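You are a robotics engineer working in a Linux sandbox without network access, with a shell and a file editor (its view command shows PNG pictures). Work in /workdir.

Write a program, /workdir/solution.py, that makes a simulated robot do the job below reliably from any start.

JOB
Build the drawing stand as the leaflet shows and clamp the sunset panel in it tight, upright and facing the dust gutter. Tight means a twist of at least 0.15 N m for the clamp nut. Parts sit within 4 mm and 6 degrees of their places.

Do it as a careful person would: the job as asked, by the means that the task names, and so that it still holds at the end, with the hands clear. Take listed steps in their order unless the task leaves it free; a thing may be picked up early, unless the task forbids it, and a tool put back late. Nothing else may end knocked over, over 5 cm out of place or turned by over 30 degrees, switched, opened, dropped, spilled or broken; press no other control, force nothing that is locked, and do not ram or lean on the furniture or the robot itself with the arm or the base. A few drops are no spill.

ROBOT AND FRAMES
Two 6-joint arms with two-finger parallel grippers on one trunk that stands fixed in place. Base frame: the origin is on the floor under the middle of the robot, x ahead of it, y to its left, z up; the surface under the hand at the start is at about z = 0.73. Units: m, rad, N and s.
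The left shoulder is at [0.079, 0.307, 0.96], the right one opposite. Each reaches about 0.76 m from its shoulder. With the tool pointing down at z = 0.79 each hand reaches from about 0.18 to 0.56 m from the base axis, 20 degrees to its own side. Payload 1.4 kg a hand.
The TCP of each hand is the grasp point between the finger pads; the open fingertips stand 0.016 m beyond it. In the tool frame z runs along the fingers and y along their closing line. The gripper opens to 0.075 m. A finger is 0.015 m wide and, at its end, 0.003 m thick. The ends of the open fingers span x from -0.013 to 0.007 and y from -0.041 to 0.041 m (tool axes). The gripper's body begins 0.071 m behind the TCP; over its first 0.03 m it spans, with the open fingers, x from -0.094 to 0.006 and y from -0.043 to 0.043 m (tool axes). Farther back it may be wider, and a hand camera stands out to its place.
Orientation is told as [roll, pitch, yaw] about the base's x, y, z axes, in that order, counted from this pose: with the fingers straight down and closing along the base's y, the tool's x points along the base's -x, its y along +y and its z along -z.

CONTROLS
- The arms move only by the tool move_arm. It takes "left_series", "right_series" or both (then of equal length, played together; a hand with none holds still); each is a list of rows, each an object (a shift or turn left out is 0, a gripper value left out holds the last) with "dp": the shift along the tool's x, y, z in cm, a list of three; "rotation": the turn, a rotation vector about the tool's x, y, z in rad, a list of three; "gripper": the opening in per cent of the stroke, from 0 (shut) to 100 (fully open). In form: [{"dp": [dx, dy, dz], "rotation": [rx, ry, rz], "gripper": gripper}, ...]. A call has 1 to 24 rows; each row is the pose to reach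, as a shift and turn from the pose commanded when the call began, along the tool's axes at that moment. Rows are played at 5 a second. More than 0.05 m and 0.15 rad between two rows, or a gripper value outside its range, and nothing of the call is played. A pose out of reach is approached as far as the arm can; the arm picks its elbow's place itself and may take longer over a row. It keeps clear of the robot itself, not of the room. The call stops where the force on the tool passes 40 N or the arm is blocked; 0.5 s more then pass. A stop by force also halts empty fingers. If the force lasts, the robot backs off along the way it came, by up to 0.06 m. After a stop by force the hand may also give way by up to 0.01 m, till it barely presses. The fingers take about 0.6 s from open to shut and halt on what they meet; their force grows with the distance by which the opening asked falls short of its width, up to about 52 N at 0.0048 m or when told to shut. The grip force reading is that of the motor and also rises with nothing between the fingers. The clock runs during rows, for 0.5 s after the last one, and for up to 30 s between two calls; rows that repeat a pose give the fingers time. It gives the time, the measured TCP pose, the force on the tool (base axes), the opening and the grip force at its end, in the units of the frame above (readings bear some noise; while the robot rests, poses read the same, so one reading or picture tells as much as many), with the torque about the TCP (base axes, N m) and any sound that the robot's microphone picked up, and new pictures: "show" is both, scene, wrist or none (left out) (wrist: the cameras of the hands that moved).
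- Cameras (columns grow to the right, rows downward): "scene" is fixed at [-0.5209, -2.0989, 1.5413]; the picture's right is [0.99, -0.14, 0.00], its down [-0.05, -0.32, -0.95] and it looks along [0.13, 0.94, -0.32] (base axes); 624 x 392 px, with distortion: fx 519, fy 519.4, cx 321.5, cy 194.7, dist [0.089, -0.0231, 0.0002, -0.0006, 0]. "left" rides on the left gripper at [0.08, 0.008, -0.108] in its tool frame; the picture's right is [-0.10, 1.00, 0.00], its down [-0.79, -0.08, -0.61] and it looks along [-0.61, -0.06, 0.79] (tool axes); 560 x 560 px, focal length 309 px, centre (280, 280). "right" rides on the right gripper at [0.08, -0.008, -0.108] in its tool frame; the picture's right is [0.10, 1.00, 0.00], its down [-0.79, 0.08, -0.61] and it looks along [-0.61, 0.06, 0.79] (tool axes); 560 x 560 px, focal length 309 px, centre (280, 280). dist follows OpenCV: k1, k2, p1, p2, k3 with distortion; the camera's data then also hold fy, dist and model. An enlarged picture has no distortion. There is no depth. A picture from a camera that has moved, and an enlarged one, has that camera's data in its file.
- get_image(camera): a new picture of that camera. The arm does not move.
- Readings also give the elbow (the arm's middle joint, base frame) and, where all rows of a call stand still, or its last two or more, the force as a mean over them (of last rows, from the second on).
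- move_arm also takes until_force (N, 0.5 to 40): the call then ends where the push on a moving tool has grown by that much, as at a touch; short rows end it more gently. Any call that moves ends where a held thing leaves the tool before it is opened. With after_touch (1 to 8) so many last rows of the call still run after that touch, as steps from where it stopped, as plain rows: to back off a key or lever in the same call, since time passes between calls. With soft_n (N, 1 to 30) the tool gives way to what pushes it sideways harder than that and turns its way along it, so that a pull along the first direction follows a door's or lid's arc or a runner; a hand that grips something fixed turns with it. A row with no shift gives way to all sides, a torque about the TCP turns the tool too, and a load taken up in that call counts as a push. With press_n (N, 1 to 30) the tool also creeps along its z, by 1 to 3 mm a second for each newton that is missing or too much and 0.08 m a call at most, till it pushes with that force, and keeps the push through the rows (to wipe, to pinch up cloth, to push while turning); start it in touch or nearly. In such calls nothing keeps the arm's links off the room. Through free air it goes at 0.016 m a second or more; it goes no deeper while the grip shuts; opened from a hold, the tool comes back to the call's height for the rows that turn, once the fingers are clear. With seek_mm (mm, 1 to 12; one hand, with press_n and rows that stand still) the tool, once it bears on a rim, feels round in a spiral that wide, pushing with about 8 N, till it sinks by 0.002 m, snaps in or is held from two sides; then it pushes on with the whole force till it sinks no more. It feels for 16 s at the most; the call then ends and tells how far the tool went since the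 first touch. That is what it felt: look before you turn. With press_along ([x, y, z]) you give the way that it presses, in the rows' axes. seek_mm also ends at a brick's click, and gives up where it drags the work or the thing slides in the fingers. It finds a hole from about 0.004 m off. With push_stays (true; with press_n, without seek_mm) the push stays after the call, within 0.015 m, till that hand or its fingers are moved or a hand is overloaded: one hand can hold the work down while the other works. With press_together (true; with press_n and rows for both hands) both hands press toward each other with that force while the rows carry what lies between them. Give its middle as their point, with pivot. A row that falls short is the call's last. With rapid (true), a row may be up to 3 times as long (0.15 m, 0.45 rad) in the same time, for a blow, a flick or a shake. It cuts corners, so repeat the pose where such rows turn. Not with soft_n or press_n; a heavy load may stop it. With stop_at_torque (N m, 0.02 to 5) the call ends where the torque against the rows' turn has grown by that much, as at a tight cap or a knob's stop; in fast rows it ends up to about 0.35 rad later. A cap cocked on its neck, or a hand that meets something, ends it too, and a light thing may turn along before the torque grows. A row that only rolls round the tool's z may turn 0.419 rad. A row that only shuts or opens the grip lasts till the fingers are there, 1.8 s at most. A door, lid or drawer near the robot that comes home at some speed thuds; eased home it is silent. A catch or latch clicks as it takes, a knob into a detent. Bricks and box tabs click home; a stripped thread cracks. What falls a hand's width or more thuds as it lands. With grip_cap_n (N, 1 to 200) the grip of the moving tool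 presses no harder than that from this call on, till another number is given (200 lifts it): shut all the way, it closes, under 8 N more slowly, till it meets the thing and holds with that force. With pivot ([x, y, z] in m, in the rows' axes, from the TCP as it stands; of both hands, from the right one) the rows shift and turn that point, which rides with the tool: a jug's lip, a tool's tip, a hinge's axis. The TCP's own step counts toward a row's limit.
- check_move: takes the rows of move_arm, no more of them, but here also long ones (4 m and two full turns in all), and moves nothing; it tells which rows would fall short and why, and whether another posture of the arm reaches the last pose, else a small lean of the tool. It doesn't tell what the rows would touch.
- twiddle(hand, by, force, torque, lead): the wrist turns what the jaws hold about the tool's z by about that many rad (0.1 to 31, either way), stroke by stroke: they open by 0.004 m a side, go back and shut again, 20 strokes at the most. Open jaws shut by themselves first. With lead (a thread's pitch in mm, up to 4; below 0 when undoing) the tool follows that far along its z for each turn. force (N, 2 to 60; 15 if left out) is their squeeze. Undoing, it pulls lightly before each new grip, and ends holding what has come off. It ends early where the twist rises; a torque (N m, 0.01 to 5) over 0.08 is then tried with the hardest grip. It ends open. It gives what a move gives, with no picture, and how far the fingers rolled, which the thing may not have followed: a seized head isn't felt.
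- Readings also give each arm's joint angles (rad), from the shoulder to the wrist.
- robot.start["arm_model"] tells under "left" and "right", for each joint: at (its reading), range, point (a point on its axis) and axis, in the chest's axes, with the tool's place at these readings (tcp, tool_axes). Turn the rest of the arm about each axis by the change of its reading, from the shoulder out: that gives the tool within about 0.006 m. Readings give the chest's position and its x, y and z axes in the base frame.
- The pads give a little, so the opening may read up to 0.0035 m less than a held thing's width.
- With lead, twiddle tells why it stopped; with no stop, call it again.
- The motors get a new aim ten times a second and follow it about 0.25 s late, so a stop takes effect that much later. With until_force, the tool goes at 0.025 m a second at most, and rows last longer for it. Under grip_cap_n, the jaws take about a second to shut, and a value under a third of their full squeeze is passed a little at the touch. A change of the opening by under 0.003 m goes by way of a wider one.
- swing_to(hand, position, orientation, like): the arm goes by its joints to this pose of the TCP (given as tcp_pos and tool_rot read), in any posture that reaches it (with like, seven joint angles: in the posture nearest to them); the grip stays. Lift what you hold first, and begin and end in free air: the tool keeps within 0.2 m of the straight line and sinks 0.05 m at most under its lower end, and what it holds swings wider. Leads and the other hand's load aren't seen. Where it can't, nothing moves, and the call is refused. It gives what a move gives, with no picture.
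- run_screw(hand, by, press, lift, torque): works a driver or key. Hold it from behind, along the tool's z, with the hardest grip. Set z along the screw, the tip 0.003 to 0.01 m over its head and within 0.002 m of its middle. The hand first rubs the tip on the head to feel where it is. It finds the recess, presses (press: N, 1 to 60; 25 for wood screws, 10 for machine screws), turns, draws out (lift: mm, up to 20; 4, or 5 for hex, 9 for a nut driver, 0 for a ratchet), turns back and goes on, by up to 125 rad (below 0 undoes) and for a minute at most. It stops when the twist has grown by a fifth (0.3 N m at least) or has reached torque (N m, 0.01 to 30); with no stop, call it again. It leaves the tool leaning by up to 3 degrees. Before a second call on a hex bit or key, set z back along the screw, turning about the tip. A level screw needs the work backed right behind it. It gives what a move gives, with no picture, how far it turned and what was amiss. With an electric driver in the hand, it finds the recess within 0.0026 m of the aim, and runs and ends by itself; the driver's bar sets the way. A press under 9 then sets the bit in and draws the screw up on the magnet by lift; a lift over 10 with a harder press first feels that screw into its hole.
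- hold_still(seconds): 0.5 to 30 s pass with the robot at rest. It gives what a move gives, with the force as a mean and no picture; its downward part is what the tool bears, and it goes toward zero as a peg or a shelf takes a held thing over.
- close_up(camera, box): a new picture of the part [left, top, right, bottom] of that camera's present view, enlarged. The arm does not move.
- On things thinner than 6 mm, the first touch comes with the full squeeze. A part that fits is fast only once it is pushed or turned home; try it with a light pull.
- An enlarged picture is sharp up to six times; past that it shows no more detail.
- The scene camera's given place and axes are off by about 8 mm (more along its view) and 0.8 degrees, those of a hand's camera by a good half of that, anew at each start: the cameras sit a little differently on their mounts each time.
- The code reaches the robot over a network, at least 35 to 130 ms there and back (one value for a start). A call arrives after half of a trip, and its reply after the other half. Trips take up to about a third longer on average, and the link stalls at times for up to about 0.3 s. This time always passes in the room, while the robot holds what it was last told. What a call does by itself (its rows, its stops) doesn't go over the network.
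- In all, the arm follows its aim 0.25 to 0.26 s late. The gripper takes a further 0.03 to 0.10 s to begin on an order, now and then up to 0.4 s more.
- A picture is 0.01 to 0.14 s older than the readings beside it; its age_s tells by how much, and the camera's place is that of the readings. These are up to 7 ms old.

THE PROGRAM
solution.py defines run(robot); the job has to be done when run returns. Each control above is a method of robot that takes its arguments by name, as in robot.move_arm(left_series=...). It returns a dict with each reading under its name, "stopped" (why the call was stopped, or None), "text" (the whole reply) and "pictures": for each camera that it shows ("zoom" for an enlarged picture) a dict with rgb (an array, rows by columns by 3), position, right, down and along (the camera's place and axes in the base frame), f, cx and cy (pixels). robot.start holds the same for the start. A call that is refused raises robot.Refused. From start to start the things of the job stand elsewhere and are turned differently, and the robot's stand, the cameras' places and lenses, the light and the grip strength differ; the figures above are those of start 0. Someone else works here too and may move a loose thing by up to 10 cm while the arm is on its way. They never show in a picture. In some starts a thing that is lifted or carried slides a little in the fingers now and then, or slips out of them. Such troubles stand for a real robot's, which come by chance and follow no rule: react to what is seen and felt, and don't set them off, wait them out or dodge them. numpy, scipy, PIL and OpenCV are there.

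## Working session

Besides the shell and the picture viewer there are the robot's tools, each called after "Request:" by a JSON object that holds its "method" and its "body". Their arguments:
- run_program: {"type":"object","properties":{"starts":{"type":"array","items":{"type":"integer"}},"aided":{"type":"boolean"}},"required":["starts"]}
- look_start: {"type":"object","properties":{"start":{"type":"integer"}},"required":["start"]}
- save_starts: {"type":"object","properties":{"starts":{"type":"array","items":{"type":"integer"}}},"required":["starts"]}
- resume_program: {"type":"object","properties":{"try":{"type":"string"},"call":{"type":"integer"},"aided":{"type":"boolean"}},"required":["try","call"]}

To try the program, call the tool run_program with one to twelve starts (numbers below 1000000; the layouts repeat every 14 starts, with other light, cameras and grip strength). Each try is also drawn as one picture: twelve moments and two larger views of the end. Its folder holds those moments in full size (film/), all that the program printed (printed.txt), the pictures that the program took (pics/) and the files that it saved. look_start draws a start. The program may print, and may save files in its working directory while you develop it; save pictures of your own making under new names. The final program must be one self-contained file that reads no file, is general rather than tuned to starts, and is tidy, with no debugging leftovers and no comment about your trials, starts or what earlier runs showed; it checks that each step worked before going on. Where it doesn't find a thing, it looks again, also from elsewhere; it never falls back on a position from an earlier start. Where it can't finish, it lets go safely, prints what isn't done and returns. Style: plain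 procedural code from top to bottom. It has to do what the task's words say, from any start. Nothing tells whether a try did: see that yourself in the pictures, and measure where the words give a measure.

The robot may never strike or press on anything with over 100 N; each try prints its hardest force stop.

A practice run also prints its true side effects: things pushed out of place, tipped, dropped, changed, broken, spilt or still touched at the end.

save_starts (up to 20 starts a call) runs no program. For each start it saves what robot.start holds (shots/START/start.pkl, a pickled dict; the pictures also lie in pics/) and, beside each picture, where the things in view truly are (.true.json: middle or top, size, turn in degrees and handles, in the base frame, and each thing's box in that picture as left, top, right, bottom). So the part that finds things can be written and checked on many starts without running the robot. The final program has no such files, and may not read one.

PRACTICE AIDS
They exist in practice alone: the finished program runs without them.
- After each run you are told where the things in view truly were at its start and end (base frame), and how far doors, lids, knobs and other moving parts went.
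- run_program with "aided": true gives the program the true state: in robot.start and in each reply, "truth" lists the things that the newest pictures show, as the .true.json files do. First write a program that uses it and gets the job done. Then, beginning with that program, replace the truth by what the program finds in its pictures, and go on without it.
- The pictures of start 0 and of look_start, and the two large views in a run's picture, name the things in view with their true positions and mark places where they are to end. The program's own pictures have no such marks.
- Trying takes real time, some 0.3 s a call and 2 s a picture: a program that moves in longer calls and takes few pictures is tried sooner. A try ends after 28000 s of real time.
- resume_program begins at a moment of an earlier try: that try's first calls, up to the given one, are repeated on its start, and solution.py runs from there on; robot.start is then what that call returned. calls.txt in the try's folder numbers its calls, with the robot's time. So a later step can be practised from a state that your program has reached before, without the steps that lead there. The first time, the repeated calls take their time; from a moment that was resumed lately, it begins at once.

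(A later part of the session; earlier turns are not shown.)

```bash
cd /workdir && wc -l src/*.py dev/*.py && cat mk.sh
```

```text
   155 src/p1_frames.py
   142 src/p2_models.py
   122 src/p3_filter.py
   190 src/p4_edges.py
   255 src/p5_motion.py
   110 src/p6_look.py
   212 src/p7_grasp.py
    90 src/p8_build.py
    89 src/p9_fit.py
    11 dev/c1.py
    31 dev/c2.py
    18 dev/c3.py
    27 dev/c4.py
    14 dev/c5.py
    25 dev/c6.py
    33 dev/common.py
    16 dev/e1.py
    22 dev/e2.py
    21 dev/e3.py
    10 dev/ed.py
    83 dev/harness.py
    44 dev/kin.py
    12 dev/lg.py
     7 dev/lib0.py
    38 dev/models0.py
     8 dev/mont.py
    23 dev/ov.py
     3 dev/pm.py
    10 dev/st.py
    10 dev/t1.py
     5 dev/t_carry.py
     9 dev/t_col.py
    13 dev/t_gamma.py
    15 dev/t_plan.py
     5 dev/t_rel.py
     7 dev/t_see.py
     7 dev/t_sv.py
    25 dev/t_track.py
     8 dev/t_w.py
    98 dev/vis0.py
  2023 total
#!/bin/bash
# mk.sh            -> final solution;  mk.sh exp.py -> with the dev harness and that experiment
cd /workdir
if [ -z "$1" ]; then cat src/p[0-9]*.py > solution.py; else cat src/p[0-9]*.py dev/harness.py "$1" > solution.py; fi
python -c "import ast;ast.parse(open('/workdir/solution.py').read())"
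```

```bash
cd /workdir && cat src/p1*.py src/p2*.py
```

```text
"""Build the drawing stand and clamp the sunset panel in it.

The hand cameras find the parts by their outlines and follow them by their edges. One Kalman filter holds the
places of all parts and the errors of both arms, so each picture also calibrates the arm that took it.
Poses are 4 x 4 matrices, small motions are twists (shift, then rotation vector), lengths are metres.
"""
import itertools
import math
from types import SimpleNamespace

import cv2
import numpy as np
from scipy.sparse.csgraph import dijkstra
from scipy.spatial.transform import Rotation

PI = math.pi
MM = 1e-3
TABLE_Z = 0.73
BOARD_Z = 0.739
X, Y, Z = 0, 1, 2
inv = np.linalg.inv
norm = np.linalg.norm


class Failed(Exception):
    """A step did not work out."""


# ---------------------------------------------------------------- frames

def frame(position=(0, 0, 0), rotation=np.eye(3)):
    position = np.asarray(position, float)
    T = np.zeros(np.broadcast_shapes(position.shape[:-1], rotation.shape[:-2]) + (4, 4))
    T[..., :3, :3], T[..., :3, 3], T[..., 3, 3] = rotation, position, 1
    return T


def shift(x=0.0, y=0.0, z=0.0):
    return frame(np.stack(np.broadcast_arrays(x, y, z), -1))


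def turn(axis, angle):
    T = np.tile(np.eye(4), np.shape(angle) + (1, 1))
    i, j = (axis + 1) % 3, (axis + 2) % 3
    T[..., i, i] = T[..., j, j] = np.cos(angle)
    T[..., j, i] = np.sin(angle)
    T[..., i, j] = -T[..., j, i]
    return T


def twist(x):
    x = np.array(x, float)
    return frame(x[..., :3], Rotation.from_rotvec(x[..., 3:]).as_matrix())


def untwist(T):
    return np.concatenate([T[..., :3, 3], Rotation.from_matrix(T[..., :3, :3]).as_rotvec()], -1)


def adjoint(T):
    """The matrix that takes a twist from the frame T to the frame in which T is given."""
    R = T[:3, :3]
    return np.block([[R, np.cross(T[:3, 3], R.T).T], [np.zeros((3, 3)), R]])


def apply(T, points):
    return points @ np.swapaxes(T[..., :3, :3], -1, -2) + T[..., None, :3, 3]


def heading(T):
    return math.atan2(T[1, 0], T[0, 0])


def wrap(angle):
    return (angle + PI) % (2 * PI) - PI


def between(A, B, count):
    """Poses on the straight way from A (left out) to B."""
    return A @ twist(np.arange(1, count + 1)[:, None] / count * untwist(inv(A) @ B))


# ---------------------------------------------------------------- arms

DOWN = turn(Y, PI)
JOINT_AXES = (Z, Y, Y, Y, Z, X)
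LINKS = (shift(), shift(0.02), shift(z=0.264), shift(0.245, 0, 0.06), shift(0.074), shift())
FLANGE = shift(0.1663, 0, -0.044) @ turn(Y, PI / 2)
JOINT_LOW = np.array([-2.0, -1.536, -1.536, -1.536, -1.536, -2.059])
JOINT_HIGH = np.array([2.0, 2.059, 1.483, 1.536, 1.536, 2.059])
LINK_MASSES = ((1, 1.4, (0, 0, 0.13)), (2, 1.0, (0.12, 0, 0.05)), (3, 0.47, (0.06, 0, 0)),
               (4, 0.4, (0.02, 0, 0)), (5, 0.6, (0.08, 0, -0.02)))
JOINT_GIVE = np.array([0, 0.8, 0.4, 5.5, 7, 0]) * 1e-3
JOINT_SLACK = np.array([0, 0.6, 0.6, 1.6, 1.7, 0]) * 1e-3


def chain(root, angles):
    """Frames of the six links and, last, of the tool."""
    frames = [root]
    for j in range(6):
        frames.append(frames[-1] @ LINKS[j] @ turn(JOINT_AXES[j], angles[..., j]))
    return frames[1:] + [frames[-1] @ FLANGE]


def solve_chain(root, T):
    """Joint angles for tool poses, and how much farther the arm could stretch."""
    T = inv(root) @ T @ inv(FLANGE)
    x, y, z = T[..., 0, 3], T[..., 1, 3], T[..., 2, 3]
    swing = np.arctan2(y, x)
    M = turn(Z, -swing) @ T
    pitch = np.arctan2(-M[..., 2, 0], M[..., 0, 0])
    out, up = np.hypot(x, y) - 0.02 - 0.074 * np.cos(pitch), z + 0.074 * np.sin(pitch)
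    span, upper, fore = np.hypot(out, up), 0.264, math.hypot(0.245, 0.06)
    bend = np.arccos(np.clip((span ** 2 - upper ** 2 - fore ** 2) / (2 * upper * fore), -1, 1))
    shoulder = np.arctan2(out, up) - np.arctan2(fore * np.sin(bend), upper + fore * np.cos(bend))
    elbow = bend - math.atan2(0.245, 0.06)
    angles = [swing, shoulder, elbow, pitch - shoulder - elbow, np.arcsin(np.clip(M[..., 1, 0], -1, 1)),
              np.arctan2(-M[..., 1, 2], M[..., 1, 1])]
    return np.stack(angles, -1), upper + fore - span


def sag(angles):
    """How far the arm's weight bends each joint beyond its reading."""
    frames, torque = chain(np.eye(4), angles), np.zeros(angles.shape)
    for link, mass, middle in LINK_MASSES:
        at = frames[link][..., :3, :3] @ middle + frames[link][..., :3, 3]
        for j in range(link + 1):
            arm, axis = at - frames[j][..., :3, 3], frames[j][..., :3, JOINT_AXES[j]]
            torque[..., j] += 9.81 * mass * (axis[..., 1] * arm[..., 0] - axis[..., 0] * arm[..., 1])
    return torque * JOINT_GIVE + np.tanh(torque / 0.05) * JOINT_SLACK


def true_chain(hand, joints=None):
    """Where the links truly are at these joint readings."""
    joints = hand.joints if joints is None else joints
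    return chain(hand.root, joints + hand.zero + hand.play + sag(joints))


def tool_pose(hand):
    return true_chain(hand)[6]


def camera_pose(hand):
    return tool_pose(hand) @ hand.mount


def joints_for(hand, T):
    """Joint readings at which the tool truly is at T, and the room left to the nearest limit."""
    angles, slack = solve_chain(hand.root, T)
    joints = angles - hand.zero - hand.play
    joints = joints - sag(joints)
    room = np.minimum(np.minimum(joints, angles) - JOINT_LOW, JOINT_HIGH - np.maximum(joints, angles)).min(-1)
    return joints, np.minimum(room, 10 * slack)


# ---------------------------------------------------------------- shapes of the things (mm)
# An edge sample is a point, its edge's direction, for the outline of a round thing the signed radius, and a weight:
# the edges on which a thing stands blur into its shadow and count for little.

def line(a, b, count):
    a, b = np.array(a, float), np.array(b, float)
    t = np.arange(1, count + 1)[:, None] / (count + 1)
    return np.c_[a + t * (b - a), np.tile((b - a) / norm(b - a), (count, 1)), 0 * t, 0 * t + (0.15 if a[2] == b[2] == 0 else 1)]


def rectangle(x0, x1, y0, y1, z, nx, ny):
    return np.vstack([line((x0, y, z), (x1, y, z), nx) for y in (y0, y1)]
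                     + [line((x, y0, z), (x, y1, z), ny) for x in (x0, x1)])


def cuboid(box, nx, ny, nz):
    return np.vstack([rectangle(*box[:4], z, nx, ny) for z in box[4:]]
                     + [line((x, y, box[4]), (x, y, box[5]), nz) for x in box[:2] for y in box[2:4]])


def circle(x, y, z, radius, count):
    a = np.arange(count) * 2 * PI / count
    return np.c_[x + radius * np.cos(a), y + radius * np.sin(a), z + 0 * a, -np.sin(a), np.cos(a), 0 * a, 0 * a, 1 + 0 * a]


def rod(x, y, z0, z1, radius, count):
    return np.vstack([line((x, y, z0), (x, y, z1), count) + [0, 0, 0, 0, 0, 0, r, 0] for r in (-radius, radius)])


def carve(box, pockets):
    """Boxes that fill a box but for its pockets (x0, x1, y0, y1, floor)."""
    xs = sorted({*box[0:2], *(v for p in pockets for v in p[0:2])})
    ys = sorted({*box[2:4], *(v for p in pockets for v in p[2:4])})
    boxes = []
    for y0, y1 in zip(ys, ys[1:]):
        for x0, x1 in zip(xs, xs[1:]):
            top = min([box[5]] + [p[4] for p in pockets if p[0] <= x0 < p[1] and p[2] <= y0 < p[3]])
            if boxes and boxes[-1][1:] == [x0, y0, y1, box[4], top]:
                boxes[-1][1] = x1
            elif top > box[4]:
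                boxes.append([x0, x1, y0, y1, box[4], top])
    return boxes


def shape(edges, boxes):
    boxes = np.array(boxes, float).reshape(-1, 3, 2) * MM
    return SimpleNamespace(edges=np.vstack(edges) * [MM, MM, MM, 1, 1, 1, MM, 1], boxes=boxes,
                           bounds=np.c_[boxes[:, :, 0].min(0), boxes[:, :, 1].max(0)])


def base_shape():
    body, recess = [-120, 120, -65, 65, 0, 30], [-101.2, 101.2, -53.2, -16.8, 25.5]
    mortises = [[x - 9.5, x + 9.5, 34.5, 45.5, 8] for x in (-70, 70)]
    edges = [cuboid(body, 30, 18, 5), rectangle(*recess[:4], 30, 24, 6), rectangle(*recess, 12, 3)]
    edges += [rectangle(*m[:4], 30, 7, 5) for m in mortises] + [rod(x, 5, 30, 40, 3, 4) for x in (-80, 80)]
    return shape(edges, carve(body, mortises + [recess]) + [[x - 2, x + 2, 3, 7, 30, 44] for x in (-80, 80)])


def post_shape():
    body = [-12.85, 12.85, -8.9, 8.9, -75, 75]
    edges = [cuboid(body, 7, 5, 24)]
    for s in (-1, 1):
        edges += [line((x, y, 75 * s), (x, y, 93.5 * s), 5) for x in (-9, 9) for y in (-5, 5)]
        edges.append(rectangle(-7.5, 7.5, -3.5, 3.5, 95 * s, 5, 2))
    return shape(edges, [body, [-9, 9, -5, 5, -93.5, 93.5], [-7.5, 7.5, -3.5, 3.5, -95, 95]])


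def ledge_shape():
    body, groove = [-100, 100, -18, 18, 0, 24], [-92.2, 92.2, 6.45, 13.55, 8.5]
    edges = [cuboid(body, 28, 8, 5), rectangle(*groove[:4], 24, 26, 2)]
    return shape(edges + [circle(x, -7, 24, 3.6, 12) for x in (-80, 80)], carve(body, [groove]))


def gutter_shape():
    body = [-100, 100, -17, 17, 0, 20]
    return shape([cuboid(body, 36, 8, 4)], [body])


def rail_shape():
    body, mortises = [-95, 95, -11, 11, 0, 22], [[x - 9.5, x + 9.5, -5.5, 5.5, 0] for x in (-70, 70)]
    edges = [cuboid(body, 30, 6, 6), rod(0, 0, 22, 45, 3, 8)] + [rectangle(*m[:4], 22, 6, 4) for m in mortises]
    return shape(edges, carve(body, mortises) + [[-2, 2, -2, 2, 22, 47]])


def panel_shape():
    body = [-90, 90, -3, 3, 0, 163]
    return shape([cuboid(body, 30, 0, 30)], [body])


def clamp_shape():
    plate = [-25, 25, -26.5, 26.5, 12, 22]
    edges = [rectangle(*plate[:4], 22, 14, 14), rectangle(*plate[:4], 0, 14, 0), circle(0, 7.6, 22, 3.7, 14)]
    edges += [line((x, y, 0), (x, y, 22), 6) for x in plate[:2] for y in plate[2:4]]
    edges += [line((x, -10, 12), (x, 18, 12), 8) for x in plate[:2]]
    return shape(edges, [plate, [-25, 25, -26.5, -23.5, 0, 12], [-25, 25, 21.5, 26.5, 0, 12]])


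def nut_shape():
    edges = [circle(0, 0, 14, 12.9, 24), circle(0, 0, 14, 4.3, 12), circle(0, 0, 4, 13.7, 24), rod(0, 0, 4, 14, 13.7, 4)]
    corners = 12.8 * np.exp(1j * np.radians([15, 30, 45, 60, 75]))
    return shape(edges, [[-c.real, c.real, -c.imag, c.imag, 4, 14] for c in corners] + [[-4, 4, -4, 4, 0, 4]])


def block_shape():
    body = [-70, 70, -35, 35, 0, 28]
    return shape([cuboid(body, 24, 12, 6)], carve(body, [[-70, 70, -3.5, 3.5, 8]]))


def board_shape():
    """Only the near half of the drawing board is used; its frame lies in the middle of its front edge."""
    edges = [line((-370, 0, z), (370, 0, z), 80) for z in (0, 9)] + [line((x, 0, 9), (x, 260, 9), 30) for x in (-370, 370)]
    return shape(edges, [[-370, 370, 0, 490, 0, 9]])


FINGER_Z = np.array([16, 11, 5, -3, -11, -22, -35, -47, -60])
FINGER_BACK = np.interp(-FINGER_Z, [-16, -5, 37, 52], [-5, -15.5, -54, -94])
FINGER_THICK = np.interp(-FINGER_Z, [-16, -7, 0, 11, 47], [3, 4.4, 5.5, 7.5, 22])


def finger_edges(width):
    """The outline of both fingers as their camera sees it, in the tool's frame."""
    half, edges = width / 2 / MM, []
    for s in (-1, 1):
        edges += [line((5.3, s * (half + 4.4), 6.8), (5.5, s * (half + 7.45), -11.2), 8),
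                  line((5.5, s * (half + 7.45), -11.2), (5.9, s * (half + 22.2), -47.2), 16),
                  line((6.7, s * (half + 0.5), 13.55), (6.7, s * (half + 2.5), 13.55), 4),
                  line((-15.45, s * half, 4.8), (-53.85, s * (half + 2.6), -37.2), 20)]
    return np.vstack(edges) * [MM, MM, MM, 1, 1, 1, MM, 1]


def gripper_boxes(width):
    half, boxes = width / 2 / MM, [[-94, 6, -60, 60, -88, -60]]
    for k, s in itertools.product(range(1, len(FINGER_Z)), (-1, 1)):
        boxes.append([FINGER_BACK[k], 7, *sorted((s * half, s * (half + FINGER_THICK[k]))), FINGER_Z[k], FINGER_Z[k - 1]])
    return np.array(boxes).reshape(-1, 3, 2) * MM


SHAPES = {"base": base_shape(), "post 1": post_shape(), "post 2": post_shape(), "ledge": ledge_shape(),
          "gutter": gutter_shape(), "rail": rail_shape(), "panel": panel_shape(), "clamp": clamp_shape(),
          "nut": nut_shape(), "block": block_shape(), "board": board_shape()}
```

```bash
cd /workdir && cat src/p3*.py src/p4*.py
```

```text
# ---------------------------------------------------------------- what is known, and how surely
# A hand has 24 states: the place of its root, its joints' zeros, their play, and its camera's mount.
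# A thing has 6: its pose, in the frame of what carries it (a hand, another thing, or None for the room).

ROOT_DOUBT = [0.015, 0.006, 0.003, 0.005, 0.007, 0.002]
ZERO_DOUBT = [0.012, 0.012, 0.012, 0.055, 0.035, 0.04]
PLAY_DOUBT = np.array([0.0026, 0.0016, 0.0016, 0.003, 0.003, 0.003])
PLAY_RENEWAL = np.array([1.5, 0.2, 0.1, 0.05, 0.05, 0.05])
MOUNT_DOUBT = [0.005, 0.005, 0.005, 0.006, 0.006, 0.006]
ROOT_OFFSET = shift(z=0.005) @ turn(Y, -0.006)


def read_pose(reading, name):
    return frame(reading[name + "_tcp_pos"], Rotation.from_euler("xyz", reading[name + "_tool_rot"]).as_matrix()) @ DOWN


def picture_pose(picture):
    axes = np.c_[picture["right"], picture["down"], picture["along"]]
    return frame(picture["position"], Rotation.from_matrix(axes).as_matrix())


def new_world(robot):
    start, hands, things = robot.start, [], {}
    for name, side in (("left", 1), ("right", -1)):
        shoulder, tool = shift(0.06, 0.3 * side, 0.96), read_pose(start, name)
        mount = inv(tool) @ picture_pose(start["pictures"][name])
        hands.append(SimpleNamespace(
            name=name, side=side, at=24 * len(hands), shoulder=shoulder, root=shoulder @ ROOT_OFFSET,
            zero=np.zeros(6), play=np.zeros(6), given_mount=mount, mount=mount, aim=tool,
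            joints=solve_chain(shoulder, tool)[0], width=start[name + "_grip_width"]))
    for name, form in SHAPES.items():
        things[name] = SimpleNamespace(name=name, kind=name.split()[0], shape=form, at=48 + 6 * len(things),
                                       pose=None, carrier=None)
    doubt = np.r_[np.tile(np.r_[ROOT_DOUBT, ZERO_DOUBT, PLAY_DOUBT, MOUNT_DOUBT], 2), np.ones(6 * len(things))]
    return SimpleNamespace(robot=robot, reading=start, hands=hands, things=things, cov=np.diag(doubt ** 2),
                           random=np.random.default_rng(0))


def known(w):
    return [thing for thing in w.things.values() if thing.pose is not None]


def other_hand(w, hand):
    return w.hands[hand is w.hands[0]]


def is_hand(carrier):
    return hasattr(carrier, "joints")


def place_of(item):
    """The pose in the room of a thing, of a hand's tool, or of the room itself (None)."""
    if item is None:
        return np.eye(4)
    return tool_pose(item) if is_hand(item) else place_of(item.carrier) @ item.pose


def sensitivity(w, item):
    """How the states move a thing or a tool, as twists in the room's frame."""
    if item is None:
        return np.zeros((6, len(w.cov)))
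    if is_hand(item):
        J = sensitivity(w, None)
        axes = np.array([adjoint(F)[:, 3 + axis] for F, axis in zip(true_chain(item), JOINT_AXES)]).T
        J[:, item.at:item.at + 18] = np.c_[adjoint(item.root), axes, axes]
    else:
        J = sensitivity(w, item.carrier)
        J[:, item.at:item.at + 6] = adjoint(place_of(item))
    return J


def as_seen(w, hand, item):
    """The pose of a thing or tool in a hand's camera, and how the states move it there, in its own axes."""
    T, camera = place_of(item), camera_pose(hand)
    J = sensitivity(w, item) - sensitivity(w, hand)
    J[:, hand.at + 18:hand.at + 24] -= adjoint(camera)
    return inv(camera) @ T, adjoint(inv(T)) @ J


def learn(w, G, change, information):
    """Kalman step: a measurement with this information has changed the estimate of G times the states."""
    gain = w.cov @ G.T
    spread = G @ gain
    step = gain @ np.linalg.solve(spread, change)
    w.cov = w.cov - gain @ np.linalg.solve(np.eye(len(G)) + information @ spread, information) @ gain.T
    w.cov = (w.cov + w.cov.T) / 2
    for hand in w.hands:
        root, zero, play, mount = step[hand.at:hand.at + 24].reshape(4, 6)
        hand.root, hand.mount = hand.root @ twist(root), hand.mount @ twist(mount)
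        hand.zero, hand.play = hand.zero + zero, hand.play + play
    for thing in known(w):
        thing.pose = thing.pose @ twist(step[thing.at:thing.at + 6])


def add_doubt(w, thing, doubt, about=None):
    """The thing may have moved by about this much, in the frame `about` (else the room's axes at its middle)."""
    T = place_of(thing)
    if about is None:
        about = frame(apply(T, thing.shape.bounds.mean(1)[None])[0])
    A = adjoint(inv(T) @ about) * doubt
    w.cov[thing.at:thing.at + 6, thing.at:thing.at + 6] += A @ A.T


def assume(w, thing, carrier, T, doubt, about=None):
    """Start afresh with a thing: it is at T in the room and moves with the carrier."""
    thing.carrier, thing.pose = carrier, inv(place_of(carrier)) @ T
    w.cov[thing.at:thing.at + 6] = w.cov[:, thing.at:thing.at + 6] = 0
    add_doubt(w, thing, doubt, about)


def note_joints(w, hand, tool):
    """Take in the pose that a tool reads; a joint that has moved settles anew within its play."""
    joints = solve_chain(hand.shoulder, tool)[0]
    moved = abs(joints - hand.joints).sum()
    keep = np.exp(-moved / 1.5 - PLAY_RENEWAL * min(moved / 0.02, 1))
    play = slice(hand.at + 12, hand.at + 18)
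    w.cov[play] *= keep[:, None]
    w.cov[:, play] *= keep
    w.cov[play, play] += np.diag((1 - keep ** 2) * PLAY_DOUBT ** 2)
    hand.joints, hand.play = joints, hand.play * keep


# ---------------------------------------------------------------- following things by their edges

DIRECTIONS = 12
EDGE_NOISE = 0.3
SHAPE_NOISE = 0.0002
INDEPENDENT_EDGES = 40


def new_view(hand, picture):
    """Gradients of a picture and, for each edge direction, the distance to the nearest such edge."""
    light = cv2.GaussianBlur((picture["rgb"].astype(np.float32) / 255) ** 2.2, (0, 0), 0.7)
    gx, gy = (cv2.Scharr(351 * (light + 0.004) ** 0.227, -1, k, 1 - k) / 2 for k in (1, 0))
    edge = cv2.Canny(gx.astype(np.int16), gy.astype(np.int16), 40, 70, L2gradient=True) > 0
    sector = np.arctan2(2 * (gx * gy).sum(2), (gx * gx - gy * gy).sum(2)) * DIRECTIONS / (2 * PI)
    distance = []
    for k in range(DIRECTIONS):
        alike = edge & (abs((sector - k + DIRECTIONS / 2) % DIRECTIONS - DIRECTIONS / 2) < 1.2)
        distance.append(cv2.distanceTransform((~alike).astype(np.uint8), cv2.DIST_L2, 3))
    return SimpleNamespace(hand=hand, picture=picture, f=picture["f"], size=len(light),
                           centre=np.array([picture["cx"], picture["cy"]]) - 0.5, distance=np.minimum(distance, 99),
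                           gradients=[cv2.Scharr(light, -1, k, 1 - k) / 32 for k in (1, 0)],
                           gain=80 * (cv2.GaussianBlur(light, (0, 0), 1.5) + 0.004) ** -0.773)


def project(view, points):
    return view.f * points[..., :2] / np.maximum(points[..., 2:], 0.01) + view.centre


def pixel_of(view, uv):
    """Rows and columns for picture points, kept inside the picture."""
    uv = np.clip(uv + 0.5, 0, view.size - 1).astype(int)
    return uv[..., 1], uv[..., 0]


def hidden_by(points, T, boxes, margin):
    """Which points (camera frame) lie behind the boxes of a thing at T (camera frame)."""
    eye = inv(T)[:3, 3]
    rays = (points @ T[:3, :3])[:, None] + 1e-12
    t0, t1 = (boxes[:, :, 0] - margin - eye) / rays, (boxes[:, :, 1] + margin - eye) / rays
    enter, leave = np.minimum(t0, t1).max(2), np.maximum(t0, t1).min(2)
    reach = 1 - 3 * max(margin, 0) / norm(points, axis=1)[:, None]
    return ((enter < leave) & (enter < reach) & (leave > 0)).any(1)


def sight_blockers(w, hand, item):
    """Everything but the item that may hide it from the hand's camera, as poses with boxes."""
    to_camera = inv(camera_pose(hand))
    blockers = [(to_camera @ place_of(t), t.shape.boxes) for t in known(w) if t is not item]
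    blockers += [(to_camera @ tool_pose(h), gripper_boxes(h.width)) for h in w.hands]
    return blockers + [(to_camera, PLATFORM)]


def in_sight(view, points, blockers):
    uv = project(view, points)
    seen = (points[:, 2] > 0.03) & (uv > 4).all(1) & (uv < view.size - 5).all(1)
    for T, boxes in blockers:
        seen[seen] = ~hidden_by(points[seen], T, boxes, 0.0007)
    return seen


def visible_edges(view, form, T, blockers):
    """Points and weighted directions (the thing's frame) of the edge samples in sight with the thing at T."""
    points, along, radius = form.edges[:, :3], form.edges[:, 3:6], form.edges[:, 6:7]
    rays = points - inv(T)[:3, 3]
    across = np.cross(rays / norm(rays, axis=1)[:, None], along)
    points = points + radius * across / (norm(across, axis=1)[:, None] + 1e-9)
    seen = in_sight(view, apply(T, points), blockers) & (norm(across, axis=1) > 0.25)
    seen[seen] = ~hidden_by(apply(T, points[seen]), T, form.boxes, -0.0001)
    return points[seen], (along * form.edges[:, 7:])[seen]


def edge_normals(view, T, points, along):
    uv = project(view, apply(T, points))
    step = project(view, apply(T, points + 1e-4 * along)) - uv
    return uv, step[..., ::-1] * [-1, 1] / (norm(step, axis=-1)[..., None] + 1e-12)


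def find_edges(view, uv, normals, radius):
    """How far along each normal the likeliest edge lies, and how clear it is (0 to 1)."""
    steps, tangents = np.arange(-radius - 1, radius + 1.1, 0.5), normals[:, ::-1] * [1, -1]
    across, along, gain = 0, 0, view.gain[pixel_of(view, uv)][:, None] / 3
    for side in (-1.2, 0, 1.2):
        at = ((uv + side * tangents)[:, None] + steps[:, None] * normals[:, None]).astype(np.float32)
        gx, gy = (cv2.remap(g, at, None, cv2.INTER_CUBIC) * gain for g in view.gradients)
        across = across + gx * normals[:, None, :1] + gy * normals[:, None, 1:]
        along = along + gx * tangents[:, None, :1] + gy * tangents[:, None, 1:]
    across, along = norm(across, axis=2), norm(along, axis=2)[:, 1:-1]
    before, peak, after, steps = across[:, :-2], across[:, 1:-1], across[:, 2:], steps[1:-1]
    merit = (peak >= before) * (peak > after) * (peak > 2.5) * (peak > 2 * along) * np.sqrt(peak)
    merit = merit * np.exp(-0.5 * (steps / (0.6 * radius)) ** 2)
    best = np.arange(len(uv)), merit.argmax(1)
    before, peak, after = before[best], peak[best], after[best]
    fine = np.clip(0.25 * (before - after) / (before - 2 * peak + after - 1e-9), -0.5, 0.5)
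    return steps[best[1]] + fine, (merit[best] > 0) * peak / (peak + 6)


def edge_jacobian(view, T, points, normals):
    seen = apply(T, points)
    depth = seen[:, 2:]
    pull = view.f / depth * np.c_[normals, -(normals * seen[:, :2]).sum(1)[:, None] / depth] @ T[:3, :3]
    return np.c_[pull, np.cross(points, pull)]


def edge_weights(J, along):
    """The information in each sample: the picture and the shape both err, and neighbouring samples err alike."""
    noise = EDGE_NOISE ** 2 + (SHAPE_NOISE * norm(J[:, :3], axis=1)) ** 2
    return norm(along, axis=1) * min(0.5, INDEPENDENT_EDGES / len(J)) / noise


def refine_pose(view, form, expected, spread, change, blockers):
    """Pull a shape onto the nearest edges, starting at `expected` changed by a twist."""
    prior = inv(spread)
    for k, radius in enumerate((4, 3, 2, 2)):
        T = expected @ twist(change)
        if k % 2 == 0:
            points, along = visible_edges(view, form, T, blockers)
        if len(points) < 15:
            return None
        uv, normals = edge_normals(view, T, points, along)
        offset, clarity = find_edges(view, uv, normals, radius)
        found = uv + offset[:, None] * normals
        for _ in range(3):
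            miss = ((found - project(view, apply(T, points))) * normals).sum(1)
            J = edge_jacobian(view, T, points, normals)
            off = miss / np.hypot(1, 2 * SHAPE_NOISE * norm(J[:, :3], axis=1))
            weight = clarity / (1 + (off / (0.3 * radius)) ** 2) ** 2 * edge_weights(J, along)
            information = J.T @ (J * weight[:, None])
            T = T @ twist(np.linalg.solve(information + prior, J.T @ (weight * miss) - prior @ change))
            change = untwist(inv(expected) @ T)
    match = (np.sqrt(clarity) * np.exp(-0.5 * (off / 0.7) ** 2)).mean()
    surprise, met = change @ prior @ change, (abs(off) < 0.9) & (clarity > 0)
    crossing = (abs(along) < 0.7) * norm(along, axis=1)[:, None]
    return SimpleNamespace(change=change, information=information, count=len(points), surprise=surprise, share=met.mean(),
                           support=((met @ crossing + 2) / (crossing.sum(0) + 3)).min(), merit=match - 0.004 * surprise)


def likely_changes(w, view, points, along, expected, spread):
    """A few twists, within the spread, that bring edge samples near to edges: a swarm that narrows step by step."""
    pick = w.random.permutation(len(points))[:90]
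    points, along = points[pick], along[pick]
    root = np.linalg.cholesky(spread)
    effect = edge_jacobian(view, expected, points, edge_normals(view, expected, points, along)[1]) @ root
    _, pixels, axes = np.linalg.svd(effect / math.sqrt(len(points)), full_matrices=False)
    root, blur = root @ axes.T, pixels[0] / 2
    swarm = w.random.normal(size=(int(np.clip(120 * pixels[1], 200, 2500)), 6)) * 1.3
    while blur > 0.5:
        uv, normals = edge_normals(view, expected @ twist(swarm @ root.T), points, along)
        sector = np.rint(np.arctan2(normals[..., 1], normals[..., 0]) * DIRECTIONS / PI).astype(int) % DIRECTIONS
        distance = view.distance[(sector, *pixel_of(view, uv))]
        merit = (1 / (1 + (distance / max(blur, 1.2)) ** 2)).mean(1) - 0.003 * (swarm ** 2).sum(1)
        ranked, leaders = swarm[np.argsort(-merit)], []
        while len(ranked) and len(leaders) < 16:
            leaders.append(ranked[0])
            ranked = ranked[norm((ranked - ranked[0]) * pixels, axis=1) > max(0.7 * blur, 1.5)]
        blur *= 0.62
        if blur <= 0.5:
            return list(np.array(leaders[:3]) @ root.T)
        parents = np.array(leaders)[(len(leaders) * w.random.random(min(len(swarm), 900)) ** 2).astype(int)]
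        swarm = np.r_[leaders, parents + w.random.normal(size=parents.shape) * np.minimum(0.6, blur / pixels)]
    return []


def fit_shape(w, view, form, expected, spread, blockers):
    """The best fit of a shape that is expected at a pose in the camera with this covariance, or None."""
    points, along = visible_edges(view, form, expected, blockers)
    if len(points) < 15:
        return None
    starts = [np.zeros(6)] + likely_changes(w, view, points, along, expected, spread)
    fits = [refine_pose(view, form, expected, spread, change, blockers) for change in starts]
    return max((fit for fit in fits if fit), key=lambda fit: fit.merit, default=None)


def fit_thing(w, view, thing):
    expected, G = as_seen(w, view.hand, thing)
    fit = fit_shape(w, view, thing.shape, expected, G @ w.cov @ G.T, sight_blockers(w, view.hand, thing))
    if fit:
        fit.G = G
    return fit


def follow_fingers(w, view):
    """Learn from the fingers' outline how the camera sits on the hand."""
    expected, G = as_seen(w, view.hand, view.hand)
    form = SimpleNamespace(edges=finger_edges(view.hand.width), boxes=np.zeros((0, 3, 2)))
    fit = fit_shape(w, view, form, expected, G @ w.cov @ G.T, [])
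    if fit and fit.share > 0.6:
        learn(w, G, fit.change, fit.information)
    return fit
```

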